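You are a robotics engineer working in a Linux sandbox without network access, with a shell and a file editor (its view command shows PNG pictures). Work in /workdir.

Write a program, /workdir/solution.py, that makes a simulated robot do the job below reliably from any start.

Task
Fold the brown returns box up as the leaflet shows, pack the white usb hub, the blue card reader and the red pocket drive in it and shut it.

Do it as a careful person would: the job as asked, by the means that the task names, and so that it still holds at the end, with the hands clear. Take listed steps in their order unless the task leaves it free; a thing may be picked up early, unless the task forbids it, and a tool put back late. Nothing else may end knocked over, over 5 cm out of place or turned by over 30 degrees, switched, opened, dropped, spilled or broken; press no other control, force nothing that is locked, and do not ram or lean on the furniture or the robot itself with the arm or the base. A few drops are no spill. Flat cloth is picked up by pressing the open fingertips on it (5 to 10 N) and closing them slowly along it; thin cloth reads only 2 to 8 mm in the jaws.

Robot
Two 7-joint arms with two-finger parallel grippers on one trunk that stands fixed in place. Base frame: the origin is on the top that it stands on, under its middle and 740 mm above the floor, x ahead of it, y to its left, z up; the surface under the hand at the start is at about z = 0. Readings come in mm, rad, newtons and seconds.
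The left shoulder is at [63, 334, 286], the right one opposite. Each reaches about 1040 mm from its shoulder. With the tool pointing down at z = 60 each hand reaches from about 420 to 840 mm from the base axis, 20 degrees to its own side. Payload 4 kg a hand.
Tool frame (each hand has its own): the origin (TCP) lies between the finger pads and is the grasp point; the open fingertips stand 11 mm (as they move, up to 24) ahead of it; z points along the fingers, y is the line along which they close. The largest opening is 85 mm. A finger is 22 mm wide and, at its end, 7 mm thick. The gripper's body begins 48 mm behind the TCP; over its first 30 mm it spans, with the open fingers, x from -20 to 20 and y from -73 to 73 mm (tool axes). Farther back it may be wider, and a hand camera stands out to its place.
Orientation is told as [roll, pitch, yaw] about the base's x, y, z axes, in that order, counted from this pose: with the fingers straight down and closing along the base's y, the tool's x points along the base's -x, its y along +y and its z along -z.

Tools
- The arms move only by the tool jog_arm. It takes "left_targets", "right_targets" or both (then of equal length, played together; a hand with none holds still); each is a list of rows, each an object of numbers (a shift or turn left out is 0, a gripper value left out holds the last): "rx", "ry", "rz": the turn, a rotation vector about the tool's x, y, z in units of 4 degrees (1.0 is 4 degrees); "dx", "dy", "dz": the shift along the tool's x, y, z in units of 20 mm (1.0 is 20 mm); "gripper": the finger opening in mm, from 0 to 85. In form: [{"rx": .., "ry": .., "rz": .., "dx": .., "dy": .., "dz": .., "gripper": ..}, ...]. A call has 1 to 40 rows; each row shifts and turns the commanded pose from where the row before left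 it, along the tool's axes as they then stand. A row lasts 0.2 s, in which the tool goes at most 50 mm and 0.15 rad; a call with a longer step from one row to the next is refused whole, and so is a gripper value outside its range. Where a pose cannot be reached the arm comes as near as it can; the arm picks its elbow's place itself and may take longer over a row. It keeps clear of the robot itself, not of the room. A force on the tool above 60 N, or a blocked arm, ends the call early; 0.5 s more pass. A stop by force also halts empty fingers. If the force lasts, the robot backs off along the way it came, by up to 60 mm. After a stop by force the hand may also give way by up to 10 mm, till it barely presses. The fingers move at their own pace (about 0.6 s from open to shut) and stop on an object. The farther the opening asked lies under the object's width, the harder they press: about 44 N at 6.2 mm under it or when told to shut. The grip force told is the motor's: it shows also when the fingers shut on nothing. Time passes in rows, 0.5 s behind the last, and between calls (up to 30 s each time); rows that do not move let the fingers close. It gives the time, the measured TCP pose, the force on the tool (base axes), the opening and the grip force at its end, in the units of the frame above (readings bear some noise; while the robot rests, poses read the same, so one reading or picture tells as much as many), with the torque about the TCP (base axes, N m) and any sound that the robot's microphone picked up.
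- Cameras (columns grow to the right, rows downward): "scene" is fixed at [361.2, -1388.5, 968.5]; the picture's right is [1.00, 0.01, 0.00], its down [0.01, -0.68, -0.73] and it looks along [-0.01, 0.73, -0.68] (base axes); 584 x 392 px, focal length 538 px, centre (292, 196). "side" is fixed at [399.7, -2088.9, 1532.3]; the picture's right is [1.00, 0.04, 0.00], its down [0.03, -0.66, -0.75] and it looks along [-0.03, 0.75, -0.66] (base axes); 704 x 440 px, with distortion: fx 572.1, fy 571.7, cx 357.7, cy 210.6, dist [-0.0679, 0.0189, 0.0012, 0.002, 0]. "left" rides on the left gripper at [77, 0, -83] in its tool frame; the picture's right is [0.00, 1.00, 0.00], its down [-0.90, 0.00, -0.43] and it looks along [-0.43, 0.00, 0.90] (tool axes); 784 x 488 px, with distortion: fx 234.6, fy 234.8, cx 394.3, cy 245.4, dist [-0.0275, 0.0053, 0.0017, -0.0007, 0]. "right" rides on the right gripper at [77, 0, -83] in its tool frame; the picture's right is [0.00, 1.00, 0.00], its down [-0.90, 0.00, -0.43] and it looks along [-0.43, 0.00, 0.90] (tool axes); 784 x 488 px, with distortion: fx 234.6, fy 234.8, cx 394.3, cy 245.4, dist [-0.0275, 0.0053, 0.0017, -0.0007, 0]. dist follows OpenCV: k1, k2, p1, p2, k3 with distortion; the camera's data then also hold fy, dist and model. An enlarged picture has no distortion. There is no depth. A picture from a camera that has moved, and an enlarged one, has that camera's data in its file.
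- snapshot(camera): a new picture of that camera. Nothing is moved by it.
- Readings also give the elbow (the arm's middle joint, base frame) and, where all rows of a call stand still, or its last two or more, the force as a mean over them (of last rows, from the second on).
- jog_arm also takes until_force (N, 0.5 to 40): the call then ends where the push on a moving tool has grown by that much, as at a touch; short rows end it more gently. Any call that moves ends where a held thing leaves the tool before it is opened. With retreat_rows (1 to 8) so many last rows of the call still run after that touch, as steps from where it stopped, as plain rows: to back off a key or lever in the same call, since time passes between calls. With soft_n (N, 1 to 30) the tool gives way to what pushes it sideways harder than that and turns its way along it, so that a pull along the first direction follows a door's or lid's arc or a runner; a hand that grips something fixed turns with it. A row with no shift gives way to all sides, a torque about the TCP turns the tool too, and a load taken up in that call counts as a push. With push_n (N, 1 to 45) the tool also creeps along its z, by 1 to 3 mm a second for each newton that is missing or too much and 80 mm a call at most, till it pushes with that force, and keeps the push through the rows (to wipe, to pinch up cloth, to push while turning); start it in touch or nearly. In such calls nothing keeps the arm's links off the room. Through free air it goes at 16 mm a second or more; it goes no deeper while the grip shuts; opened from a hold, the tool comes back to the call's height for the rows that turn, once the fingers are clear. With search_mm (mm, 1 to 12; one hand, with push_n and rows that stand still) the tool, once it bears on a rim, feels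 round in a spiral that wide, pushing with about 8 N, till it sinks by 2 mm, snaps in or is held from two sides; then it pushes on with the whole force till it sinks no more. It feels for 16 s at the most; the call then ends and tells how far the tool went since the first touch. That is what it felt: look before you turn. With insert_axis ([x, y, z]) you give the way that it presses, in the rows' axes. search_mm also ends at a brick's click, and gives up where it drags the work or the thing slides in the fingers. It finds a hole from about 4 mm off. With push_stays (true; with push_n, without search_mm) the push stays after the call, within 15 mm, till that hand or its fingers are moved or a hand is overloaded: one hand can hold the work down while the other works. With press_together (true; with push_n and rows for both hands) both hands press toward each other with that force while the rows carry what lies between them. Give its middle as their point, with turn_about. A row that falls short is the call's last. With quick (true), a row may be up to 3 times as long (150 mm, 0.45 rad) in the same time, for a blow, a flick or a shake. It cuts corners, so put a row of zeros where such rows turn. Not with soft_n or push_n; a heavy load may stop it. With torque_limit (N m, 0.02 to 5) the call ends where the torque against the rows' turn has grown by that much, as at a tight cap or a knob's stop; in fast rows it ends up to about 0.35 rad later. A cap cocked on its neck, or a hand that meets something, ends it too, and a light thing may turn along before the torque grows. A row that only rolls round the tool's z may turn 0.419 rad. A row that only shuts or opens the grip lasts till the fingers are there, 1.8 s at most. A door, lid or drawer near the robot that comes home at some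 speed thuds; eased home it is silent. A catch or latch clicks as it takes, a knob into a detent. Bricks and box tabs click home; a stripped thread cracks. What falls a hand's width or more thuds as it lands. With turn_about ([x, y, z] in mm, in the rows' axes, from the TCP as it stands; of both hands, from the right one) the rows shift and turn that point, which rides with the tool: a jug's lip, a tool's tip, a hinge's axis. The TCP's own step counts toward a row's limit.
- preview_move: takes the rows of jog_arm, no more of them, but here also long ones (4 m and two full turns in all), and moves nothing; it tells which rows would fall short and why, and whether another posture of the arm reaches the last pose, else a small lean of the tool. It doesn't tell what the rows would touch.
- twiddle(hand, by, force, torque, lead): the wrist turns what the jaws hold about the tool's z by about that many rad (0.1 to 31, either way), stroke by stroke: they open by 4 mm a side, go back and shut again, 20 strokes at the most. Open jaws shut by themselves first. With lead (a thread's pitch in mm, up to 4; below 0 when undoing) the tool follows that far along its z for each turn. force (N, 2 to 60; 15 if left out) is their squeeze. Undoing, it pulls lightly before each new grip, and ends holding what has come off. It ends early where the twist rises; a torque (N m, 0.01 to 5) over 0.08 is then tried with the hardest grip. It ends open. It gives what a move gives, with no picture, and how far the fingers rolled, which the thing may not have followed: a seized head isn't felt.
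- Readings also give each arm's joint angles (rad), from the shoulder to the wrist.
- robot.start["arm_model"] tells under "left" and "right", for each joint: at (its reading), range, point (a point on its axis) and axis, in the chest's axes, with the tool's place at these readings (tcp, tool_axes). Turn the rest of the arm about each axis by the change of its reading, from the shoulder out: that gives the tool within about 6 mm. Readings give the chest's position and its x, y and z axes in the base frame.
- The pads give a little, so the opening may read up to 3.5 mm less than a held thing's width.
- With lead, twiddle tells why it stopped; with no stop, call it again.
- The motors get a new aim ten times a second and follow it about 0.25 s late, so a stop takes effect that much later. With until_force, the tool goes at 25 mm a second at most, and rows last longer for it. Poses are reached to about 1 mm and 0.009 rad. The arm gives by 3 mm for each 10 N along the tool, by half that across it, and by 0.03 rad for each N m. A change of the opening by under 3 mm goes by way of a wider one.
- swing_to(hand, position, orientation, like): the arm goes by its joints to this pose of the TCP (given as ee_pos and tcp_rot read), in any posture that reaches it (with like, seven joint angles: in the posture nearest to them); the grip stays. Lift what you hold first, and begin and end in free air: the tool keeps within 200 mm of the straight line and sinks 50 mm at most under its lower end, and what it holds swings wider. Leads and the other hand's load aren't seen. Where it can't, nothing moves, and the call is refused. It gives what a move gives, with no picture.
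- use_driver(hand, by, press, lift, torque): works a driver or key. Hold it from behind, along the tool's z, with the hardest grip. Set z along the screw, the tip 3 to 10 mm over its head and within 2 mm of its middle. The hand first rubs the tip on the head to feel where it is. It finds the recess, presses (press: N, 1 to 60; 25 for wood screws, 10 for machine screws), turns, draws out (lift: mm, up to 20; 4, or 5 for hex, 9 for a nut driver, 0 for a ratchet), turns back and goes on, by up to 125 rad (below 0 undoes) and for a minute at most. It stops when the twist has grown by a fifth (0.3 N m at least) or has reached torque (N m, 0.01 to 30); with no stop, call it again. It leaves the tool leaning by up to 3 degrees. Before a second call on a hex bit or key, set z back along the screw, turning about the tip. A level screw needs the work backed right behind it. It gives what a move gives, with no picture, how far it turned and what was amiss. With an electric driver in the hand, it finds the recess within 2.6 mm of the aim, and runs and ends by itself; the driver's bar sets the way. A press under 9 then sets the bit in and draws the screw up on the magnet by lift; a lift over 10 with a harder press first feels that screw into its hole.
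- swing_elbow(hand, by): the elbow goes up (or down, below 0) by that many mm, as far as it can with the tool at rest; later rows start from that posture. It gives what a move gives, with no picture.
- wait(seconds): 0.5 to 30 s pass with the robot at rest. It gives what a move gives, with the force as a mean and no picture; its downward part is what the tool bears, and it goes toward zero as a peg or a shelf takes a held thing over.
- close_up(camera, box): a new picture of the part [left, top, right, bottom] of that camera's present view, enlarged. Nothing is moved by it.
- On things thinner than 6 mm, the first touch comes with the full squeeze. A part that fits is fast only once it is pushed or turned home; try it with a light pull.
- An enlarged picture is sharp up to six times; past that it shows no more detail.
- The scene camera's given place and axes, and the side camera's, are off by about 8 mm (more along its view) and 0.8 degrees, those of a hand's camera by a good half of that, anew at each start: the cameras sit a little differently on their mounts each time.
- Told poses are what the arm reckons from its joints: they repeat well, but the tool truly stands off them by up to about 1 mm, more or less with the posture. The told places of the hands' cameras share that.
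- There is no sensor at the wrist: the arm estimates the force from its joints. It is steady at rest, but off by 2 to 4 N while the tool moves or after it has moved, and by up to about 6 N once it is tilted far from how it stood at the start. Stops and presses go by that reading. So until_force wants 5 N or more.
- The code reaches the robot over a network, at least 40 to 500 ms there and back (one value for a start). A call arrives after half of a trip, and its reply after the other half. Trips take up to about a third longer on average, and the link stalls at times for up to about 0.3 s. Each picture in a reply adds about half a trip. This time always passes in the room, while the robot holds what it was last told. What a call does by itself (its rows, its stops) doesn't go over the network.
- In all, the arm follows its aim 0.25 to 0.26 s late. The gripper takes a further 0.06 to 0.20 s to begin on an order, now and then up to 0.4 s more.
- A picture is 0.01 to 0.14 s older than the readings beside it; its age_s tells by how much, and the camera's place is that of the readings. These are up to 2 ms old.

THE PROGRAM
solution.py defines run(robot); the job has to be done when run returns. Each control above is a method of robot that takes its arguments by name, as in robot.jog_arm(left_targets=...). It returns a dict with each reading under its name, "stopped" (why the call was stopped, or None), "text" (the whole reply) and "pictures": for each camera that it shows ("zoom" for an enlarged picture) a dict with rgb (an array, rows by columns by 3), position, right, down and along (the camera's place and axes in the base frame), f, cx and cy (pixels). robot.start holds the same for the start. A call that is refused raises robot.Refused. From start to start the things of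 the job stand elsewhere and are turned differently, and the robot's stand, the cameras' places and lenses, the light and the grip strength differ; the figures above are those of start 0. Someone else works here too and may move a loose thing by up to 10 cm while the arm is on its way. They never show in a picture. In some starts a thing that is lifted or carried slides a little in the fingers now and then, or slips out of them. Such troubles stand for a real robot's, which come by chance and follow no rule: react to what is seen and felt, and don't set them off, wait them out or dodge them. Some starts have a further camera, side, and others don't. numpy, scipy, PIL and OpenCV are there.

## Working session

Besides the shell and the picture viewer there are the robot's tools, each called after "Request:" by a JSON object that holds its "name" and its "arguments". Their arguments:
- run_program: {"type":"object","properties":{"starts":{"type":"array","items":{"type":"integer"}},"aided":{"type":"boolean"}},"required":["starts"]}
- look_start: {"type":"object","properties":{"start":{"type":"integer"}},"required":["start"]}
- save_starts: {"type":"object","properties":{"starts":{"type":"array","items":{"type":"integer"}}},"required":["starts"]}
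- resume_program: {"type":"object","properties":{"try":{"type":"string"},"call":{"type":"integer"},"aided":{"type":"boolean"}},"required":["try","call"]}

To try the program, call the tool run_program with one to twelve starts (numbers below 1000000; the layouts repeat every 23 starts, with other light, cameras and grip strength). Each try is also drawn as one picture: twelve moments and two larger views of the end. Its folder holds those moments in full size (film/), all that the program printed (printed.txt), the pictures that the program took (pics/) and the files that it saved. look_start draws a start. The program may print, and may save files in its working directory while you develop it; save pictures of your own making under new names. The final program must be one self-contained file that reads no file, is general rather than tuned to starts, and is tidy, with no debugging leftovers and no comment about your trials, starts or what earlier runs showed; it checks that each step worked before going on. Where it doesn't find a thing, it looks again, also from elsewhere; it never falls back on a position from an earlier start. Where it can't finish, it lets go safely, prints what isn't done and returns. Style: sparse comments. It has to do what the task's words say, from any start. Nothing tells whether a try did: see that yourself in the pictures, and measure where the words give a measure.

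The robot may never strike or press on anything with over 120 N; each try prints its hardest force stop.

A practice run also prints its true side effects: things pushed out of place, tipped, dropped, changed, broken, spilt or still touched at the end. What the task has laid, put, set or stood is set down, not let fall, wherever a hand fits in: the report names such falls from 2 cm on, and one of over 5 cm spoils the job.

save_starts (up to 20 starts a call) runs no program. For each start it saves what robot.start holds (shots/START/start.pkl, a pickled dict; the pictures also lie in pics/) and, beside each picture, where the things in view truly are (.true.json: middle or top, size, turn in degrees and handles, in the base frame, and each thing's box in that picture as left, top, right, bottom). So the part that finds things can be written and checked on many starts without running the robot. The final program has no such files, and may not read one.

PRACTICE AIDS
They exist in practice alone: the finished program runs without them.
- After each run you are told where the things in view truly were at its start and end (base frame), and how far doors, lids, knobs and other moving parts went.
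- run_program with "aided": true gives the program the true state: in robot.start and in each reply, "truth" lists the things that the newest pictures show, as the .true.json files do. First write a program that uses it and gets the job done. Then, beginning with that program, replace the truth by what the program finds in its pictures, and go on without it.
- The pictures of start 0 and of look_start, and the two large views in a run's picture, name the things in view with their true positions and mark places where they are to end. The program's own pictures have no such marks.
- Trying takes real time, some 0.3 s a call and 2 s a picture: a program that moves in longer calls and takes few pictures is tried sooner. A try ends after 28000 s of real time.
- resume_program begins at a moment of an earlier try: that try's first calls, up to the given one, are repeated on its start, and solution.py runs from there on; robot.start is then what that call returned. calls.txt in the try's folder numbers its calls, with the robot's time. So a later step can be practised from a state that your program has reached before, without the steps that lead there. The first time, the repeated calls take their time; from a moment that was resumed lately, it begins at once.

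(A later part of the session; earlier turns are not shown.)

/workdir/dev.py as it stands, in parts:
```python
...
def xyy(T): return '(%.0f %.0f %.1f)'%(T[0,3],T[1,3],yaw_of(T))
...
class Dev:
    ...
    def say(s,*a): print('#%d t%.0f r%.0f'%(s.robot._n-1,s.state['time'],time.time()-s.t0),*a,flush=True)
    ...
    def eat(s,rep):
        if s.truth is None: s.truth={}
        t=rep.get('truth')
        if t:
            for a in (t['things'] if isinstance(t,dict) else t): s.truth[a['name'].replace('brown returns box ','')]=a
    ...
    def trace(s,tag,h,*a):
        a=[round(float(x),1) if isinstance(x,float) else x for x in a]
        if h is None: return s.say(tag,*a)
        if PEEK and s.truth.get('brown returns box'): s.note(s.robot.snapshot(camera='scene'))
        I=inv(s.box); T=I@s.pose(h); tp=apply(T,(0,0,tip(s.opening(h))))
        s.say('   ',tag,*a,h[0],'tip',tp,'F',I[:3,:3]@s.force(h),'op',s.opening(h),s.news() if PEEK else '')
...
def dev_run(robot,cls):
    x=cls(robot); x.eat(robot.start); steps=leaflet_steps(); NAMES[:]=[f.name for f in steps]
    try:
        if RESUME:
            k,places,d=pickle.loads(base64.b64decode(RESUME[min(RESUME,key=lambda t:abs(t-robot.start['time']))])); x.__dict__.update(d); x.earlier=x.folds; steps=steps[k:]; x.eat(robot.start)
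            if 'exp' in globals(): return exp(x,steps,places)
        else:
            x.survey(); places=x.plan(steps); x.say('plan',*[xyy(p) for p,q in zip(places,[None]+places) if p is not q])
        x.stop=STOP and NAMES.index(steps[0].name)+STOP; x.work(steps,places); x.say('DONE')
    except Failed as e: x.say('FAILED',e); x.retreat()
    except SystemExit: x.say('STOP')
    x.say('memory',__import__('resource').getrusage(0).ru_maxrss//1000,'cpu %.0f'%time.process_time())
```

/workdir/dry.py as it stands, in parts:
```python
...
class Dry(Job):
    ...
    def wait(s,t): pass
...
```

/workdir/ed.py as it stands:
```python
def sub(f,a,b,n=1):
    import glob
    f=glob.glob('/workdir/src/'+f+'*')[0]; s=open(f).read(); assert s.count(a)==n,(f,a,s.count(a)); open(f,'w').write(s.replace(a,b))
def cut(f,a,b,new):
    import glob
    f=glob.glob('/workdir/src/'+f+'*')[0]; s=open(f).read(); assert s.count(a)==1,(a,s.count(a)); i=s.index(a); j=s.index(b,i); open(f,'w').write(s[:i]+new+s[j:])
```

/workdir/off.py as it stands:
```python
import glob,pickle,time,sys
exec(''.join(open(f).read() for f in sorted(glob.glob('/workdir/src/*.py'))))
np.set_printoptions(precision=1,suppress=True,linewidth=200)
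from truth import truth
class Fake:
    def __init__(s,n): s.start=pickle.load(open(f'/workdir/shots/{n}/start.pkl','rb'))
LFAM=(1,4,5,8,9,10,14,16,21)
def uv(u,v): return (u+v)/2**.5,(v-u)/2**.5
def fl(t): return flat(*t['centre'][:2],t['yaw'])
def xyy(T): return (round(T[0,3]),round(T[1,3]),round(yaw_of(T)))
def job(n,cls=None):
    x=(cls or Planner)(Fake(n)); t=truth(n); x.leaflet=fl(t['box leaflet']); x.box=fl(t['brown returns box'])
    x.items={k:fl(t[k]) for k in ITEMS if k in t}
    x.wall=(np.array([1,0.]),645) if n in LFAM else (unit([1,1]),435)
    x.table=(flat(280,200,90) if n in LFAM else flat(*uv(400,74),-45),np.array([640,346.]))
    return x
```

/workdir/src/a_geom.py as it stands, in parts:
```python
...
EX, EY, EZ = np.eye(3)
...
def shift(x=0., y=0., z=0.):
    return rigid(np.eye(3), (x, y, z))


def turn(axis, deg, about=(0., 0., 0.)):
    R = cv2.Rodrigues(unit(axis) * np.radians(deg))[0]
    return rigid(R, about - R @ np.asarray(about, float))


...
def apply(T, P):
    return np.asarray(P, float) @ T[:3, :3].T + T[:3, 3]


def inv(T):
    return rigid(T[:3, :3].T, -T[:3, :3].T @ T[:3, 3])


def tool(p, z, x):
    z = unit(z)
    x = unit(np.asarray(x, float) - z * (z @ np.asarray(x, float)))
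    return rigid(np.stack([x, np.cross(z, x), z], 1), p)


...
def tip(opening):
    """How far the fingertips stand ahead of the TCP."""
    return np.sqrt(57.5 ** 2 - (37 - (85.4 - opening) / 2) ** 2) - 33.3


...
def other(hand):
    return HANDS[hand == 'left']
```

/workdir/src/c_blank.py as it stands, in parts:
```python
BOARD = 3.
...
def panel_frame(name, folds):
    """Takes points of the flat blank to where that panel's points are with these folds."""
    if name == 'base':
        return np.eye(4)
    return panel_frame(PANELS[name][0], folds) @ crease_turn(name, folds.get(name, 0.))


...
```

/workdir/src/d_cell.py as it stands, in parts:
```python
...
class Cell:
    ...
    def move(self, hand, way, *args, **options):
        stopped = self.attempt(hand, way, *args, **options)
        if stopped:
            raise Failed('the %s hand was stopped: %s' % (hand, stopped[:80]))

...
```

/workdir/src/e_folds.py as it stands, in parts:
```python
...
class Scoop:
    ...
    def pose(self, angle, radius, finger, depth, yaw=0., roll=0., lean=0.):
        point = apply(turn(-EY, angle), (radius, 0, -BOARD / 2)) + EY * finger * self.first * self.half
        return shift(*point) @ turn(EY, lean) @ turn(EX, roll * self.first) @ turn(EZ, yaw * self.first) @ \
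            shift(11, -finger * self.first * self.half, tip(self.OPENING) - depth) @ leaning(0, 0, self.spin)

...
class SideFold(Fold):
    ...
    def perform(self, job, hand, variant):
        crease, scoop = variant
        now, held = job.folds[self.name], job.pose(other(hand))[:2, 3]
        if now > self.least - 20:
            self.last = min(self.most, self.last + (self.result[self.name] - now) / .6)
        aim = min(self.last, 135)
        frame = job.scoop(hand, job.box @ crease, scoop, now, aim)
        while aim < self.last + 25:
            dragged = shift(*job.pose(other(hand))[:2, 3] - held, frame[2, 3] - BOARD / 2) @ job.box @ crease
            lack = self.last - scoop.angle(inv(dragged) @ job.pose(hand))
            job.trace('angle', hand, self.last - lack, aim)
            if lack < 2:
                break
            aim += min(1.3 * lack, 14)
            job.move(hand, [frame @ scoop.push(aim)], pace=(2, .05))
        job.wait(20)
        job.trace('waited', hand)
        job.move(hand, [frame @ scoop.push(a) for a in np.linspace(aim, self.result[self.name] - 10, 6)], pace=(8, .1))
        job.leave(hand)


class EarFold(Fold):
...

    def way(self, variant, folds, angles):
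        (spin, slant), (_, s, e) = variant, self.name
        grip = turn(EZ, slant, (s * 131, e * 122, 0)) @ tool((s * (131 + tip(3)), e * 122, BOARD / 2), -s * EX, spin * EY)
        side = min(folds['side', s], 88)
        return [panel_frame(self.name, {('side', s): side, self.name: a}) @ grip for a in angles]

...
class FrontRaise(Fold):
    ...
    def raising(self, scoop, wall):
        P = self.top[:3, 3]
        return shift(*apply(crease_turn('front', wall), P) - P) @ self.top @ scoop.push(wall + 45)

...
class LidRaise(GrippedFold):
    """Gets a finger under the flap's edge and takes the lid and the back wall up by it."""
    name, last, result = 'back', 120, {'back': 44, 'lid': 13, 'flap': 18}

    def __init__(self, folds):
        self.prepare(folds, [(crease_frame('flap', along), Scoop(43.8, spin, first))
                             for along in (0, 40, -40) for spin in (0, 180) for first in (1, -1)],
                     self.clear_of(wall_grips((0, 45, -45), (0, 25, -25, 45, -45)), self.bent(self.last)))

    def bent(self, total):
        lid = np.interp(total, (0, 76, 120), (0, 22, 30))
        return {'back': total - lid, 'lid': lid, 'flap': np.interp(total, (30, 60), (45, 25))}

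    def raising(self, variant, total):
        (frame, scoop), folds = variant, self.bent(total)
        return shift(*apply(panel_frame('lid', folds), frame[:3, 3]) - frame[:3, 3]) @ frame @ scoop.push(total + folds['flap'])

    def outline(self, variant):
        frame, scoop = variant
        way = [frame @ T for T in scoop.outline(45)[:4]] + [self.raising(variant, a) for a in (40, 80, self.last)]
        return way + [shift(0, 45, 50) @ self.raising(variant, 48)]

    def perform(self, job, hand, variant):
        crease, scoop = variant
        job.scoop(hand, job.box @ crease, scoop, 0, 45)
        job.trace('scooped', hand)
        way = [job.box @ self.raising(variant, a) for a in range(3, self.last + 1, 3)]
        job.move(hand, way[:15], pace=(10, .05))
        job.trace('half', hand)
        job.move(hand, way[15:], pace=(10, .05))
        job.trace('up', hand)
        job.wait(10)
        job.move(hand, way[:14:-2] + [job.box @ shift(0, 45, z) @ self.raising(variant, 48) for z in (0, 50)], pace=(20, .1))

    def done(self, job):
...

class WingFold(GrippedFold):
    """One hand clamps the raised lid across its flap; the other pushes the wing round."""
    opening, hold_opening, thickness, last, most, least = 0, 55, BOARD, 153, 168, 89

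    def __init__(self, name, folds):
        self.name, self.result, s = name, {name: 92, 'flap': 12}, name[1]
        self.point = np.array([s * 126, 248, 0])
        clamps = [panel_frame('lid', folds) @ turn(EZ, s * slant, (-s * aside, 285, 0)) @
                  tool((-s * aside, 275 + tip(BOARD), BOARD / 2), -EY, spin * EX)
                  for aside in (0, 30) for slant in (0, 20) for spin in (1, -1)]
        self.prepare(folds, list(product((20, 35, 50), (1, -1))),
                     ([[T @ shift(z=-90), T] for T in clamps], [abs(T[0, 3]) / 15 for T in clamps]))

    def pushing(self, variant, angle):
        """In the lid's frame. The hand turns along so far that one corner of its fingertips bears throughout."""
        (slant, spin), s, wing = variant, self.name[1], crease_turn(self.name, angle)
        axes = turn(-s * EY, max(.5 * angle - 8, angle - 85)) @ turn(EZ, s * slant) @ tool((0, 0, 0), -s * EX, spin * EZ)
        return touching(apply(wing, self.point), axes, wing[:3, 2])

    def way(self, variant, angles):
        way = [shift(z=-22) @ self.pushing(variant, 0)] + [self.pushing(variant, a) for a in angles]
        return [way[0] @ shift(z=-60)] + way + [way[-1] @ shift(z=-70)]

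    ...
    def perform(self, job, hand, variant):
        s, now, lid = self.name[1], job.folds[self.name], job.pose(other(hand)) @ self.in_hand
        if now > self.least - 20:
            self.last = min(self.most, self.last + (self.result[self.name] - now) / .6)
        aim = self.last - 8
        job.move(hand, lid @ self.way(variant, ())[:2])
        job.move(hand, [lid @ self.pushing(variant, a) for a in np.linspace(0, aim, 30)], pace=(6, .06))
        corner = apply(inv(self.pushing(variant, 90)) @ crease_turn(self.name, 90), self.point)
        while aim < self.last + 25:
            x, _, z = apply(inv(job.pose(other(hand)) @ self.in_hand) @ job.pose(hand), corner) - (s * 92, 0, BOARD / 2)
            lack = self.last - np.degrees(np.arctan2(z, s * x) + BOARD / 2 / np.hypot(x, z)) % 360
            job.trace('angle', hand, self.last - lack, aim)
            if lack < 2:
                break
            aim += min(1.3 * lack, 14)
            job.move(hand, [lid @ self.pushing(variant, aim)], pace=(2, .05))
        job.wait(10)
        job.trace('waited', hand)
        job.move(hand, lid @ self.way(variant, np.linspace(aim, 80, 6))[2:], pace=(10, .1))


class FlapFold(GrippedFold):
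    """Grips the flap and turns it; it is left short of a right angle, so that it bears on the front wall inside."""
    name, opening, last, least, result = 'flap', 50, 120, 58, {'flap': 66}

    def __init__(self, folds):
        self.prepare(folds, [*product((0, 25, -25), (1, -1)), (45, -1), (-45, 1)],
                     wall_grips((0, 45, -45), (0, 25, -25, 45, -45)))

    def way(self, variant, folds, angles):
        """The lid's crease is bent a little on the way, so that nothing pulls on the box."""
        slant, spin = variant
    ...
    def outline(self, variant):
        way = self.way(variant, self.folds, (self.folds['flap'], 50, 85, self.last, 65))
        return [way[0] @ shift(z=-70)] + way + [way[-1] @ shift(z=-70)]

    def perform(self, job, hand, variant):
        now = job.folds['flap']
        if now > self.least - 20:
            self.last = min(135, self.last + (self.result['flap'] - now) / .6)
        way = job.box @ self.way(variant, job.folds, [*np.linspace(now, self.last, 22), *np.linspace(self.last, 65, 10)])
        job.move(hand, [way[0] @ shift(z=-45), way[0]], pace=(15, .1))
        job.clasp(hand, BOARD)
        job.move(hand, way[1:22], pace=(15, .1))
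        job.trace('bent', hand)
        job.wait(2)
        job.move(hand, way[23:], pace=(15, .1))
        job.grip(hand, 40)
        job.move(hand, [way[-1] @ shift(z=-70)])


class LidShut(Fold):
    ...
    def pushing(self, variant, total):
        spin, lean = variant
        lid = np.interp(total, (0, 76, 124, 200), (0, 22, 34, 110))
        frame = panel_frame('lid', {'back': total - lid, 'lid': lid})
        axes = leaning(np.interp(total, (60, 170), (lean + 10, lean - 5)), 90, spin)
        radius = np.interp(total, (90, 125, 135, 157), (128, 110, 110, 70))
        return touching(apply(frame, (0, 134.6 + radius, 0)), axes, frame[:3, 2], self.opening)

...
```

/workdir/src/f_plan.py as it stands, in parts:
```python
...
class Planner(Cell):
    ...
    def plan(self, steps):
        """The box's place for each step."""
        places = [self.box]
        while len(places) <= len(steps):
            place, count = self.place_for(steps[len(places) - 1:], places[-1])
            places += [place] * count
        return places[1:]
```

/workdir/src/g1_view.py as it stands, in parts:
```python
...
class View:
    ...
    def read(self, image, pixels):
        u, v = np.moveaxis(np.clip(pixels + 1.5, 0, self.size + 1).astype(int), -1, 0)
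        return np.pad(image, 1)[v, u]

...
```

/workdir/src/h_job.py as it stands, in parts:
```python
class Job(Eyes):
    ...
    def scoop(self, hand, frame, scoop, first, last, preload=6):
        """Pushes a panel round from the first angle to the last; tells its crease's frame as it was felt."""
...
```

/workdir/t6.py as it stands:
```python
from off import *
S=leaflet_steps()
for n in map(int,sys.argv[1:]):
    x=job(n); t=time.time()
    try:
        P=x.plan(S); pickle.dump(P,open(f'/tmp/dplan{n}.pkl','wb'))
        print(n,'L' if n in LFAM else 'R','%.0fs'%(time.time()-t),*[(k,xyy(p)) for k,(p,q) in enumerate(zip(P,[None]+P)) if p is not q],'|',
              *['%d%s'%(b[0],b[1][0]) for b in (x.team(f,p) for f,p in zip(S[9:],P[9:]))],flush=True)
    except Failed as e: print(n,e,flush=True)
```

```bash
cd /workdir; python3 - <<'EOF'
s=open('dev.py').read()
s=s.replace("steps=steps[k:]; x.eat(robot.start)\n","steps=steps[k:]; x.eat(robot.start)\n            if REPLAN: places=x.plan(steps); x.say('plan',*[(i,xyy(p)) for i,(p,q) in enumerate(zip(places,[None]+places)) if p is not q])\n")
open('dev.py','w').write(s)
s=open('m').read()
s=s.replace("src+='class X","src+='REPLAN=%r\\n'%('replan' in a)\n    src+='class X")
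open('m','w').write(s)
EOF
./m eyes peek replan stop=4 068_start246@359 068_start256@337; cat lg
```

```text
#!/bin/bash
# lg run from to : compact log
sed 's/np.int64(\(-\?[0-9]*\))/\1/g; s/np.float64(\(-\?[0-9.]*\))/\1/g' runs/$1/printed.txt | awk -v a=${2:-0} -v b=${3:-99999} '/^#/{n=substr($1,2)+0} n>=a&&n<=b' | sed -E 's/^(#[0-9]+) t[0-9]+ r[0-9]+ +/\1 /; s/  +/ /g' | cut -c1-${W:-170}
```

Request:
{"name": "resume_program", "arguments": {"try": "068_start246", "call": 359, "aided": true}}

```text
start 246: the program ran to its end; ended at 1352 s after 185 calls; force stops 0; side effects: none; picture: runs/071_start246/film.png
truly, at the start (base frame, mm): brown returns box middle [198.0, 122.0, 2.0], turned 11.0 degrees; white usb hub middle [61.0, -144.0, 9.0], turned 14.0 degrees; brown returns box inside top [198.0, 124.0, 3.0], turned 11.0 degrees; blue card reader middle [360.0, -198.0, 9.0], turned 121.0 degrees; red pocket drive middle [217.0, -118.0, 8.0], turned 17.0 degrees; box leaflet middle [458.0, 207.0, 133.0], turned -82.0 degrees; brown returns box right side middle [319.0, 146.0, 2.0], turned to 0.0 degrees (shut 90.0, open 0.0); brown returns box right front ear middle [340.0, 41.0, 2.0], turned to -0.0 degrees (shut 90.0, open 0.0); brown returns box right back ear middle [298.0, 252.0, 2.0], turned to 0.0 degrees (shut 90.0, open 0.0); brown returns box front wall middle [220.0, 16.0, 2.0], turned to -0.0 degrees (shut 90.0, open 0.0); brown returns box wall top middle [225.0, -13.0, 2.0], turned to -0.0 degrees (shut 90.0, open 0.0); brown returns box right lid wing middle [267.0, 355.0, 2.0], turned to 0.0 degrees (shut 90.0, open 0.0); brown returns box back wall middle [177.0, 228.0, 2.0], turned to -0.0 degrees (shut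 90.0, open 0.0); brown returns box inner wall middle [231.0, -42.0, 2.0], turned to -0.0 degrees (shut 90.0, open 0.0)
truly, at the end (base frame, mm): brown returns box middle [437.0, -258.0, 2.0], turned 7.0 degrees; white usb hub middle [-1.0, -145.0, 9.0], turned 90.0 degrees; brown returns box inside top [437.0, -257.0, 3.0], turned 7.0 degrees; blue card reader middle [500.0, -409.0, 9.0], turned 0.0 degrees; red pocket drive middle [223.0, -7.0, 8.0], turned 0.0 degrees; brown returns box lid flap middle [410.0, -48.0, 170.0], turned to 65.7 degrees (shut 90.0, open 0.0); brown returns box left lid wing middle [325.0, -111.0, 107.0], turned to 89.0 degrees (shut 90.0, open 0.0); brown returns box lid middle [415.0, -86.0, 92.0], turned to 14.9 degrees (shut 90.0, open 0.0); brown returns box right lid wing middle [508.0, -88.0, 107.0], turned to 89.7 degrees (shut 90.0, open 0.0); brown returns box left back ear middle [360.0, -187.0, 29.0], turned to 85.1 degrees (shut 90.0, open 0.0); brown returns box left side middle [341.0, -271.0, 28.0], turned to 88.9 degrees (shut 90.0, open 0.0); brown returns box back wall middle [424.0, -156.0, 17.0], turned to 35.6 degrees (shut 90.0, open 0.0); brown returns box wall top middle [447.0, -336.0, 55.0], turned to 83.0 degrees (shut 90.0, open 0.0); brown returns box right back ear middle [494.0, -169.0, 29.0], turned to 85.0 degrees (shut 90.0, open 0.0); brown returns box left front ear middle [380.0, -345.0, 29.0], turned to 89.6 degrees (shut 90.0, open 0.0); brown returns box inner wall middle [447.0, -332.0, 29.0], turned to 96.2 degrees (shut 90.0, open 0.0)
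truly, parts that move: brown returns box right side turns from 90 (shut) to 0 (open) degrees: 0 at the start, 0 to 146.6 on the way, 88.9 at the end; brown returns box right front ear turns from 90 (shut) to 0 (open) degrees: -0 at the start, -27.9 to 144 on the way, 89.6 at the end; brown returns box right back ear turns from 90 (shut) to 0 (open) degrees: 0 at the start, -27.9 to 145.7 on the way, 85 at the end; brown returns box front wall turns from 90 (shut) to 0 (open) degrees: -0 at the start, -0.1 to 91.6 on the way, 89.5 at the end; brown returns box wall top turns from 90 (shut) to 0 (open) degrees: -0 at the start, -0.4 to 98.2 on the way, 83 at the end; brown returns box right lid wing turns from 90 (shut) to 0 (open) degrees: 0 at the start, 0 to 150.5 on the way, 89.7 at the end; brown returns box back wall turns from 90 (shut) to 0 (open) degrees: -0 at the start, -0.3 to 44.7 on the way, 35.6 at the end; brown returns box inner wall turns from 90 (shut) to 0 (open) degrees: -0 at the start, -0 to 109.1 on the way, 96.2 at the end
7.0) flap=-0
#114 t1205 r1538   glance r err[-0.8 -2.5 0.2] held err[0.1 -1.0 0.2] (102, 0)
#117 t1214 r1550     angle 121.4 145 r tip [-83.7 163.  134.1] F [-12.9  -0.5  -3.7] op 0.0 true (483 -251 15.0) lid=12 wing-=102 flap=2
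#119 t1216 r1553     angle 147.1 159 r tip [-77.5 167.6 134. ] F [-7.2 -2.  -1.5] op 0.0 true (474 -256 12.0) back=38 lid=16 wing-=135
#121 t1218 r1556     angle 157.0 166.7 r tip [-74.5 169.7 132.7] F [-6.1 -3.1  1.2] op 0.0 true (471 -257 11.0) back=36 lid=18 wing-=146
#123 t1228 r1568     waited r tip [-74.1 170.  132.7] F [-4.4 -2.2  0.8] op 0.0 true (470 -257 11.0) wing-=150
#129 t1241 r1582   look err[0.2 -0.4 -0.2] (160, 5) flap 3/1 wing- 90/89 ear-- 82/90 | true (460 -259 12.0) back=38 lid=15 wing-=89
#129 t1241 r1582 == step 12 flap place (437 -258 7.3)
#129 t1241 r1588 transfer blue card reader right [ 557.4 -391.7] [ 498.3 -408.4]
#132 t1254 r1595   spot blue True err[-0.4 -1.7 0.2] (40, 0)
#136 t1259 r1599     clasp r tip [  67.7 -149.4    2.6] F [0.7 1.9 0.5] op 42.0 true (460 -259 12.0) 
#140 t1267 r1607   glance r err[-0.6 -1.0 -0.1] held err[0.2 -0.4 -0.2] (65, 0)
#143 t1273 r1613     down 0 stopped in row 20 (right hand): the forc r tip [   6.3 -154.     2.6] F [-0.4  1.7  2.1] op 42.0 true (460 -259 12.0) 
#146 t1276 r1616   spot blue True err[-1.0 -1.1 -0.6] (40, 0)
#146 t1276 r1620 slide right 4 4 28.2
#150 t1286 r1626   glance r err[-0.1 -0.1 -0.1] held err[0.2 -0.4 -0.2] (83, 0)
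#153 t1289 r1629     clasp r tip [ -0.3 -78.2  21.8] F [-2.5  1.7  2.6] op 9.6 true (460 -259 12.0) 
#159 t1301 r1639   look err[-0.4 -1.4 0.0] (166, 4) ear-- 81/90 | true (438 -257 7.0) 
#159 t1301 r1639 team 17.9 left 6 [-51.  -78.2  41.1] [-4.2  0.  -9.1]
#164 t1312 r1646   glance r err[0.9 -0.7 0.4] held err[-0.4 -1.4 0.0] (57, 0)
#165 t1312 r1648   glance l err[-2.8 0.9 0.3] held err[-0.4 -1.4 0.0] (68, 0)
#168 t1316 r1651     clasp r tip [-61.3 -77.4  19.7] F [ 0.4  0.8 -0.1] op 9.6 true (438 -257 7.0) rim=83
#169 t1316 r1652   glance l err[-2.9 1.0 0.4] held err[-0.4 -1.4 0.0] (69, 0)
#172 t1320 r1657     clasp l tip [ 21.9 226.1 173.6] F [-0.6  2.3  4.2] op 3.1 true (438 -257 7.0) 
#174 t1326 r1668     bent l tip [ 21.4 200.6 155.4] F [-3.6  3.9  3.3] op 3.1 true (437 -257 7.0) lid=18 flap=120
#185 t1352 r1693   look err[1.1 1.1 -0.1] (168, 2) lid 8/15 flap 73/66 ear-- 81/90 | true (437 -258 7.0) back=36 lid=15 flap=66
#185 t1352 r1693 == step 13 lid place (437 -258 7.3)
#185 t1352 r1693 STOP
#185 t1352 r1693 memory 211 cpu 88
```

```bash
cd /workdir; W=210 ./lg 071_start246 0 116
```

```text
#0 plan (0, '(391 -280 44.8)') (2, '(437 -258 7.3)')
#0 == step 9 back place (391 -280 44.8)
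#0 slide right 4 4 29.5
#3 glance r err[-1.0 -2.2 -0.6] held err[0.7 -0.4 -0.6] (101, 0)
#6 clasp r tip [ 44.9 -78.2 22. ] F [ 1.2 -1.1 0.2] op 9.6 true (346 -228 38.0) side+=89 ear+-=90 ear++=85 front=90 rim=81 inner=99 side-=89 ear-+=85 ear--=90
#12 look err[-0.0 0.0 -0.4] (208, 0) ear-- 83/90 | true (392 -281 45.0) 
#12 team 25.4 left 4 [-39. -78.2 41.1] [ 4.2 0. -9.1]
#17 glance r err[-0.5 -1.2 -0.2] held err[-0.0 0.0 -0.4] (145, 0)
#18 glance l err[-0.5 -0.3 -0.3] held err[-0.0 0.0 -0.4] (64, 0)
#21 clasp r tip [-28.8 -77.7 18.7] F [-0.4 -1.6 0.4] op 9.6 true (392 -280 45.0) 
#22 glance l err[0.2 -0.3 -0.6] held err[-0.0 -1.0 -0.4] (63, 0)
#29 edge 12.2 6.5 l tip [ 39.9 339.1 0. ] F [-1.1 13.2 4.3] op 40.8 true (397 -285 44.0) 
#32 scooped l tip [ 42.7 328.3 18.6] F [ 1.3 13.9 0.9] op 40.4 true (399 -288 43.0) lid=6
#34 half l tip [ 40.1 252.2 165.9] F [ 0.9 4.7 -0.9] op 40.4 true (392 -280 44.0) lid=30 flap=3
#37 up l tip [ 40.3 -8.9 204.9] F [1.6 2.9 0.8] op 40.4 true (392 -280 44.0) lid=33 ear-+=89
#44 look err[0.6 -2.3 0.4] (187, 0) back 44/44 lid 15/15 flap -2/2 ear-- 83/90 | true (392 -280 44.0) back=44 lid=15 ear-+=86 flap=2
#44 == step 10 wing+ place (391 -280 44.8)
#44 team 26.0 left 5 [ 0. 209.3 176.3] [ 0. -5.4 -8.4]
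#50 glance r err[-1.1 -1.5 0.4] held err[0.6 -2.3 0.4] (194, 5)
#51 glance l err[1.7 -0.8 0.7] held err[0.6 -2.3 0.4] (112, 0)
#54 clasp r tip [ -0.3 191.6 158.8] F [0.2 2.3 2.5] op 2.9 true (393 -281 44.0) flap=-0
#55 glance l err[1.4 -0.8 0.6] held err[-0.4 -1.3 0.4] (112, 1)
#58 angle 133.6 145 l tip [ 82.1 157.4 142.7] F [ 7.4 -0.4 -2.4] op 0.0 true (377 -305 41.0) wing+=128 back=40 lid=17 flap=2
#60 angle 148.4 159 l tip [ 76.4 161. 141.6] F [ 5.9 0. -2.8] op 0.0 true (379 -303 42.0) wing+=142 lid=19
#62 angle 154.9 164.9 l tip [ 74.4 162.8 140.7] F [ 6.1 -1.2 -0.1] op 0.0 true (379 -302 42.0) wing+=149 back=38
#64 waited l tip [ 74.1 163.1 140.6] F [ 5.4 -0.4 -0.2] op 0.0 true (379 -302 42.0) 
#71 look err[-0.1 -2.0 0.1] (177, 0) flap -1/1 ear-- 82/90 wing+ 91/90 | true (382 -297 40.0) wing+=90 back=41 lid=15
#71 == step 11 wing- place (437 -258 7.3)
#71 transfer red pocket drive left [ 558.6 -152. ] [219.5 -7.5]
#75 spot red True err[0.1 2.2 -0.3] (48, 0)
#76 drift 4.8 mm 0.5 deg over 65 mm 0 deg transfer [ 0.8 1.2 0. 0.7 -0. 1.3 -2.3]
#77 drift 4.8 mm 0.6 deg over 25 mm 0 deg set_aside [ 0.8 1.2 0. 0.7 -0.1 1.2 -2.3]
#78 drift 5.2 mm 0.5 deg over 0 mm 0 deg grip [ 0.8 1.2 0.1 0.7 -0. 1.2 -2.3]
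#79 clasp l tip [229.7 -1.5 2.6] F [-0.3 2.4 -0.2] op 49.9 true (382 -297 40.0) 
#80 drift 6.7 mm 0.4 deg over 247 mm 30 deg transfer [ 0.8 0.7 -0.1 1. 0.1 1.4 -1.9]
#83 glance l err[-1.6 0.4 0.2] held err[-0.1 -2.0 0.1] (20, 1)
#86 down 0 stopped in row 20 (left hand): the force l tip [ 64.5 327.6 2.4] F [0.5 2.5 0.6] op 49.9 true (382 -297 40.0) 
#89 spot red True err[2.0 0.6 -0.6] (48, 0)
#89 slide right 8 8 29.0
#93 glance r err[-0.7 -1.2 0.2] held err[-0.1 -2.0 0.1] (74, 0)
#96 clasp r tip [ 0.1 -78.1 21.3] F [ 0.5 -0.3 1.6] op 9.6 true (382 -298 40.0) 
#102 look err[0.1 -1.0 0.2] (156, 5) ear-- 82/90 | true (437 -258 7.0) inner=97
#102 team 15.8 right 5 [ 0. 209.3 176.3] [ 0. -5.4 -8.4]
#109 glance l err[1.2 2.0 -0.2] held err[0.1 -1.0 0.2] (164, 5)
#110 glance r err[-0.5 -1.8 0.4] held err[0.1 -1.0 0.2] (102, 0)
#113 clasp l tip [ -0.3 200.2 152.6] F [0.5 2.3 2.7] op 2.9 true (437 -258 7.0) flap=-0
#114 glance r err[-0.8 -2.5 0.2] held err[0.1 -1.0 0.2] (102, 0)
```

```bash
cd /workdir; cat > /tmp/e.py <<'EOF'
from ed import *
sub('e',"{'back': 44, 'lid': 13, 'flap': 18}","{'back': 44, 'lid': 15, 'flap': 7}")
sub('e',"np.interp(total, (30, 60), (45, 25))","np.interp(total, (30, 60), (35, 25))")
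sub('e',"way = [frame @ T for T in scoop.outline(45)[:4]] + [self.raising(variant, a) for a in (40, 80, self.last)]","way = [frame @ T for T in scoop.outline(35)[:4]] + [self.raising(variant, a) for a in (40, 80, self.last)]")
cut('e',"""        crease, scoop = variant
        job.scoop(hand, job.box @ crease, scoop, 0, 45)""","class WingFold","""        (crease, scoop), first = variant, max(0, job.folds['back'] + job.folds['lid'] - 8)
        if first:
            job.move(hand, [job.box @ shift(0, 35, z) @ self.raising(variant, first) for z in (60, 0)])
        else:
            job.scoop(hand, job.box @ crease, scoop, job.folds['flap'], 35, preload=5)
        job.trace('scooped', hand)
        job.move(hand, [job.box @ self.raising(variant, a) for a in np.linspace(first, self.last, 41)], pace=(10, .05))
        job.trace('up', hand)
        job.wait(10)
        way = [self.raising(variant, a) for a in np.linspace(self.last, 48, 13)]
        job.move(hand, [job.box @ T for T in way + [shift(0, 45, z) @ way[-1] for z in (0, 50)]], pace=(20, .1))

    def done(self, job):
        return job.folds['back'] + job.folds['lid'] > 44


""")
sub('e',"0, 55, BOARD, 153, 168, 89","0, 55, BOARD, 160, 174, 89")
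sub('e',"{name: 92, 'flap': 12}","{name: 92, 'flap': 4}")
sub('e',"[s * 126, 248, 0]","[s * 126, 250, 0]")
sub('e',"return [way[0] @ shift(z=-60)] + way","return [way[0] @ shift(z=-70)] + way")
cut('e',"        aim = self.last - 8\n","        job.wait(10)\n        job.trace('waited', hand)\n        job.move(hand, lid","""        job.move(hand, lid @ self.way(variant, ())[:2])
        aim, corner = 0, apply(inv(self.pushing(variant, 0)), self.point)
        while aim < self.last + 20:
            lid = job.pose(other(hand)) @ self.in_hand
            x, _, z = apply(inv(lid) @ job.pose(hand), corner) - (s * 92, 0, BOARD / 2)
            lack = self.last - 90 - np.degrees(np.arctan2(-s * x, z) + BOARD / 2 / np.hypot(x, z))
            job.trace('angle', hand, self.last - lack, aim)
            if lack < 2:
                break
            angles = np.linspace(aim, aim + min(lack, 35 if aim < 130 else 14), 7)
            job.move(hand, [lid @ self.pushing(variant, a) for a in angles[1:]], pace=(5, .06))
            aim = angles[-1]
""")
sub('e',"'flap', 50, 120, 58, {'flap': 66}","'flap', 50, 120, 52, {'flap': 66}")
cut('e',"""    def way(self, variant, folds, angles):
        \"\"\"The lid's crease""","        job.move(hand, [way[0] @ shift(z=-45)","""    def way(self, variant, folds, steps):
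        \"\"\"There and back. The lid's crease is bent a little on the way, so that nothing pulls on the box.\"\"\"
        (slant, spin), names = variant, ('back', 'lid', 'flap')
        grip = shift(slant / 2.5, 311) @ turn(EZ, slant) @ tool((0, tip(BOARD) - abs(slant) / 8, BOARD / 2), -EY, spin * EX)
        there = np.linspace([folds[name] for name in names], (38, 21, self.last), 2 * steps)
        back = np.linspace(there[-1], (46, 20, 65), steps)
        return np.array([panel_frame('flap', dict(zip(names, angles))) @ grip for angles in (*there, *back[1:])])

    def outline(self, variant):
        way = self.way(variant, self.folds, 2)
        return [way[0] @ shift(z=-70), *way, way[-1] @ shift(z=-70)]

    def perform(self, job, hand, variant):
        now = job.folds['flap']
        if now > self.least - 20:
            self.last = min(132, self.last + self.result['flap'] - now)
        way = job.box @ self.way(variant, job.folds, 11)
""")
sub('e',"job.move(hand, way[23:], pace=(15, .1))","job.move(hand, way[22:], pace=(15, .1))")
EOF
PYTHONPATH=. python3 /tmp/e.py; ./m eyes peek replan 068_start246@359 068_start256@337
```

```text
(no output)
```

Request:
{"name": "resume_program", "arguments": {"try": "068_start256", "call": 337, "aided": true}}

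```text
start 256: the program ran to its end; ended at 1357 s after 176 calls; force stops 0; side effects: none; picture: runs/072_start256/film.png
truly, at the start (base frame, mm): brown returns box middle [249.0, -263.0, 2.0], turned 55.0 degrees; white usb hub middle [393.0, -637.0, 9.0], turned -27.0 degrees; brown returns box inside top [248.0, -262.0, 3.0], turned 55.0 degrees; blue card reader middle [408.0, -495.0, 9.0], turned 69.0 degrees; red pocket drive middle [513.0, -371.0, 8.0], turned -109.0 degrees; box leaflet middle [475.0, -56.0, 133.0], turned -51.0 degrees; brown returns box right side middle [320.0, -162.0, 2.0], turned to 0.0 degrees (shut 90.0, open 0.0); brown returns box right back ear middle [231.0, -101.0, 2.0], turned to 0.0 degrees (shut 90.0, open 0.0); brown returns box right front ear middle [408.0, -223.0, 2.0], turned to -0.0 degrees (shut 90.0, open 0.0); brown returns box right lid wing middle [137.0, -48.0, 2.0], turned to 0.0 degrees (shut 90.0, open 0.0); brown returns box inner wall middle [387.0, -359.0, 2.0], turned to -0.0 degrees (shut 90.0, open 0.0); brown returns box wall top middle [363.0, -342.0, 2.0], turned to -0.0 degrees (shut 90.0, open 0.0); brown returns box back wall middle [160.0, -201.0, 2.0], turned to -0.0 degrees (shut 90.0, open 0.0); brown returns box left front ear middle [268.0, -425.0, 2.0], turned to -0.0 degrees (shut 90.0, open 0.0); brown returns box front wall middle [338.0, -325.0, 2.0], turned to -0.0 degrees (shut 90.0, open 0.0); brown returns box lid middle [76.0, -143.0, 2.0], turned to 0.0 degrees (shut 90.0, open 0.0)
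truly, at the end (base frame, mm): brown returns box middle [508.0, -382.0, 2.0], turned 169.0 degrees; white usb hub middle [671.0, -581.0, 9.0], turned 45.0 degrees; brown returns box inside top [507.0, -384.0, 3.0], turned 169.0 degrees; blue card reader middle [726.0, -469.0, 9.0], turned 135.0 degrees; red pocket drive middle [727.0, -327.0, 8.0], turned -135.0 degrees; brown returns box right back ear middle [426.0, -449.0, 28.0], turned to 84.9 degrees (shut 90.0, open 0.0); brown returns box right lid wing middle [359.0, -559.0, 53.0], turned to 0.2 degrees (shut 90.0, open 0.0); brown returns box right side middle [412.0, -364.0, 28.0], turned to 89.2 degrees (shut 90.0, open 0.0); brown returns box lid middle [470.0, -577.0, 51.0], turned to 22.2 degrees (shut 90.0, open 0.0); brown returns box lid flap middle [454.0, -659.0, 104.0], turned to 1.3 degrees (shut 90.0, open 0.0); brown returns box wall top middle [523.0, -305.0, 55.0], turned to 83.4 degrees (shut 90.0, open 0.0); brown returns box back wall middle [487.0, -488.0, 6.0], turned to 9.9 degrees (shut 90.0, open 0.0); box leaflet middle [475.0, -56.0, 133.0], turned -51.0 degrees; brown returns box left back ear middle [559.0, -475.0, 28.0], turned to 84.6 degrees (shut 90.0, open 0.0); brown returns box right front ear middle [456.0, -292.0, 28.0], turned to 89.6 degrees (shut 90.0, open 0.0); brown returns box inner wall middle [522.0, -309.0, 29.0], turned to 95.8 degrees (shut 90.0, open 0.0)
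truly, parts that move: brown returns box right side turns from 90 (shut) to 0 (open) degrees: 0 at the start, 0 to 145.7 on the way, 89.2 at the end; brown returns box right back ear turns from 90 (shut) to 0 (open) degrees: 0 at the start, -26.3 to 145.3 on the way, 84.9 at the end; brown returns box right front ear turns from 90 (shut) to 0 (open) degrees: -0 at the start, -26.4 to 144.7 on the way, 89.6 at the end; brown returns box right lid wing turns from 90 (shut) to 0 (open) degrees: 0 at the start, 0 to 0.2 on the way, 0.2 at the end; brown returns box inner wall turns from 90 (shut) to 0 (open) degrees: -0 at the start, -0 to 108.8 on the way, 95.8 at the end; brown returns box wall top turns from 90 (shut) to 0 (open) degrees: -0 at the start, -0.2 to 98.3 on the way, 83.4 at the end; brown returns box back wall turns from 90 (shut) to 0 (open) degrees: -0 at the start, -1.2 to 11.2 on the way, 9.9 at the end; brown returns box left front ear turns from 90 (shut) to 0 (open) degrees: -0 at the start, -27.4 to 145.3 on the way, 89.6 at the end
d 15/22 flap 7/1 ear-- 83/90 | true (504 -384 167.0) inner=97 lid=22
#107 t1184 r1301 == step 9 back place (501 -384 165.1)
#107 t1184 r1301 team 31.6 right 2 [ 39.  -78.2  41.1] [-4.2  0.  -9.1]
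#112 t1197 r1316   glance l err[0.8 3.1 0.3] held err[-3.6 1.1 0.4] (87, 3)
#113 t1197 r1318   glance r err[-6.5 -1.8 0.3] held err[-3.6 1.1 0.4] (19, 2)
#116 t1200 r1323     clasp l tip [ 28.8 -77.9  19.4] F [-0.7  0.9 -0.2] op 9.6 true (505 -384 167.0) 
#117 t1200 r1326   glance r err[-6.6 -0.5 0.4] held err[-4.6 1.1 0.4] (23, 1)
#119 t1203 r1330     scooped r tip [ -0.  343.1  96. ] F [ 0.5 -1.6  2.6] op 40.3 true (505 -384 167.0) 
#122 t1213 r1350     up r tip [  0.1  -9.1 203. ] F [ 2.9 -0.8  2.9] op 40.3 true (505 -384 168.0) 
#130 t1242 r1395   look err[-3.4 1.5 1.2] (178, 0) back 16/11 lid 14/22 flap 6/1 ear-- 83/90 | true (505 -384 167.0) 
#130 t1242 r1395 == step 9 back place (501 -384 165.1)
#130 t1242 r1395 team 31.6 right 2 [ 39.  -78.2  41.1] [-4.2  0.  -9.1]
#135 t1253 r1409   glance l err[1.2 3.4 1.1] held err[-3.4 1.5 1.2] (82, 1)
#136 t1253 r1412   glance r err[-6.3 0.3 0.9] held err[-3.4 1.5 1.2] (16, 0)
#139 t1257 r1417     clasp l tip [ 28.6 -78.6  19.1] F [ 0.1  2.  -1.3] op 9.6 true (506 -383 168.0) 
#140 t1257 r1419   glance r err[-5.9 0.7 0.0] held err[-4.4 0.5 0.2] (17, 0)
#142 t1260 r1424     scooped r tip [ -0.7 342.   99.2] F [ 1.4 -1.   2.1] op 40.3 true (506 -383 168.0) 
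#145 t1270 r1445     up r tip [  0.4  -8.9 203.2] F [0.1 0.1 2.5] op 40.3 true (506 -383 168.0) 
#153 t1299 r1491   look err[-3.6 1.2 0.9] (178, 0) back 16/10 lid 14/22 flap 7/1 ear-- 83/90 | true (506 -383 168.0) 
#153 t1299 r1491 == step 9 back place (501 -384 165.1)
#153 t1299 r1491 team 31.7 right 2 [ 39.  -78.2  41.1] [-4.2  0.  -9.1]
#158 t1311 r1504   glance l err[1.0 3.0 0.8] held err[-3.6 1.2 0.9] (80, 5)
#159 t1311 r1506   glance r err[-4.0 -1.0 1.0] held err[-3.6 1.2 0.9] (18, 1)
#162 t1315 r1511     clasp l tip [ 28.8 -78.3  18.7] F [-0.   1.2  1.2] op 9.6 true (507 -383 169.0) 
#163 t1315 r1513   glance r err[-6.5 0.3 -0.2] held err[-4.6 1.2 -0.1] (21, 0)
#165 t1317 r1518     scooped r tip [  0.3 344.4  95.1] F [ 0.9 -1.3  2.1] op 39.7 true (507 -383 169.0) 
#168 t1327 r1536     up r tip [  0.2  -9.4 202.7] F [ 0.  -1.5  2.9] op 39.7 true (507 -383 169.0) 
#176 t1357 r1576   look err[-4.5 0.7 0.8] (180, 0) back 16/10 lid 13/22 flap 7/1 ear-- 83/90 | true (508 -382 169.0) 
#176 t1357 r1576 FAILED the back is not folded
#176 t1357 r1576 memory 229 cpu 111
```

```bash
cd /workdir; W=200 ./lg 072_start256 0 110 | grep -v glance; ls runs/072_start256/film
```

```text
#0 plan (0, '(501 -384 165.1)') (1, '(171 -139 -82.4)') (2, '(481 -500 60.1)') (3, '(381 -401 157.6)')
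#0 == step 9 back place (501 -384 165.1)
#0 transfer white usb hub right [ 454.1 -734.2] [ 669.8 -582.9]
#3 spot white True err[-3.1 -1.1 0.8] (44, 0)
#7 clasp r tip [-220.1 -160.9 2.2] F [2.8 1.5 4.8] op 32.0 true (451 -462 54.0) side+=89 ear++=85 ear+-=90 inner=99 rim=81 ear--=90 front=90 side-=90 ear-+=84
#14 down 0 stopped in row 9 (right hand): the force r tip [ 27.9 -249.5 2.4] F [0.4 2.4 3.5] op 32.0 true (451 -462 54.0) 
#17 spot white True err[-2.2 -2.5 1.0] (42, 2)
#17 slide right 16 16 28.6
#23 clasp r tip [ 44.5 -78.5 21. ] F [1.1 2.1 2.4] op 9.6 true (449 -462 54.0) 
#29 look err[-3.2 -0.6 0.7] (202, 0) ear-- 83/90 | true (501 -384 165.0) 
#29 team 31.6 right 2 [ 39. -78.2 41.1] [-4.2 0. -9.1]
#38 clasp l tip [ 28.7 -78.4 19.2] F [ 0.8 0.3 -1.6] op 9.6 true (501 -386 165.0) 
#46 edge 10.7 5.6 r tip [ -1.1 339.8 0.4] F [-0.6 7.6 3.5] op 40.8 true (504 -381 165.0) 
#49 scooped r tip [ -0.3 331.8 16. ] F [1.4 7.4 2.9] op 40.3 true (505 -379 165.0) lid=5
#53 up r tip [ 0.8 -9.4 203.7] F [ 0.6 -1.9 3.9] op 40.3 true (502 -386 166.0) back=10 lid=41 flap=3
#61 look err[-3.8 0.9 0.2] (177, 0) back 16/11 lid 13/20 flap 7/1 ear-- 83/90 | true (502 -385 166.0) lid=20 flap=1
#61 == step 9 back place (501 -384 165.1)
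#61 team 31.6 right 2 [ 39. -78.2 41.1] [-4.2 0. -9.1]
#70 clasp l tip [ 28.9 -78.7 19.4] F [-0.8 0.1 0. ] op 9.6 true (502 -385 166.0) rim=82
#73 scooped r tip [ 0.4 345.5 94.1] F [ 0.2 -3.3 3.4] op 40.0 true (502 -385 166.0) 
#76 up r tip [ 0.2 -9.1 203.7] F [ 1.2 -0.7 3.7] op 40.0 true (503 -385 166.0) 
#84 look err[-4.3 1.5 0.8] (178, 0) back 15/10 lid 14/22 flap 7/1 ear-- 83/90 | true (503 -385 166.0) 
#84 == step 9 back place (501 -384 165.1)
#84 team 31.6 right 2 [ 39. -78.2 41.1] [-4.2 0. -9.1]
#93 clasp l tip [ 29. -78.3 19.4] F [-0.1 1. 0.2] op 9.6 true (503 -385 166.0) 
#96 scooped r tip [ -0. 343.8 95.2] F [ 1.2 -1.6 4.3] op 39.7 true (504 -385 167.0) 
#99 up r tip [ 0.4 -8.4 203.2] F [ 1.2 -1.8 2.7] op 39.7 true (504 -385 167.0) 
#107 look err[-3.6 1.1 0.4] (175, 0) back 15/10 lid 15/22 flap 7/1 ear-- 83/90 | true (504 -384 167.0) inner=97 lid=22
#107 == step 9 back place (501 -384 165.1)
#107 team 31.6 right 2 [ 39. -78.2 41.1] [-4.2 0. -9.1]
00_0s.png
01_59s.png
02_169s.png
03_292s.png
04_483s.png
05_743s.png
06_955s.png
07_1039s.png
08_1142s.png
09_1203s.png
10_1270s.png
11_1357s.png
```

```bash
cd /workdir; ls runs/072_start256/pics | grep png | sed -n 1,60p | tr '\n' ' '; sed -n 44,60p runs/072_start256/calls.txt; grep -c . runs/072_start256/calls.txt
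```

```text
381_right.png 385_right.png 389_scene.png 393_right.png 396_scene.png 399_right.png 402_right.png 405_scene.png 411_right.png 416_left.png 417_right.png 420_scene.png 421_right.png 428_scene.png 431_scene.png 435_scene.png 443_right.png 448_left.png 449_right.png 452_scene.png 453_right.png 455_scene.png 458_scene.png 466_right.png 471_left.png 472_right.png 475_scene.png 476_right.png 478_scene.png 481_scene.png 489_right.png 494_left.png 495_right.png 498_scene.png 499_right.png 501_scene.png 504_scene.png 512_right.png 517_left.png 518_right.png 521_scene.png 522_right.png 524_scene.png 527_scene.png 535_right.png 540_left.png 541_right.png 544_scene.png 545_right.png 547_scene.png 550_scene.png 558_right.png 44 139.3 s jog_arm
45 139.4 s snapshot
46 150.8 s jog_arm
47 155.2 s swing_to
48 155.3 s snapshot
49 156.9 s jog_arm
50 158.6 s jog_arm
51 160.4 s jog_arm
52 162.3 s jog_arm
53 163.9 s jog_arm
54 165.5 s jog_arm
55 165.6 s snapshot
56 166.8 s jog_arm
57 169.4 s jog_arm
58 170.9 s jog_arm
59 172.4 s jog_arm
60 172.5 s snapshot
513
```

```bash
cd /workdir; python3 - <<'EOF'
from PIL import Image
W=Image.new('RGB',(1400,480))
for k,n in enumerate((431,435)):
    W.paste(Image.open(f'runs/072_start256/pics/{n}_scene.png').resize((700,470)),(700*k,0))
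W.save('v/a.png')
EOF
```

```text
(no output)
```

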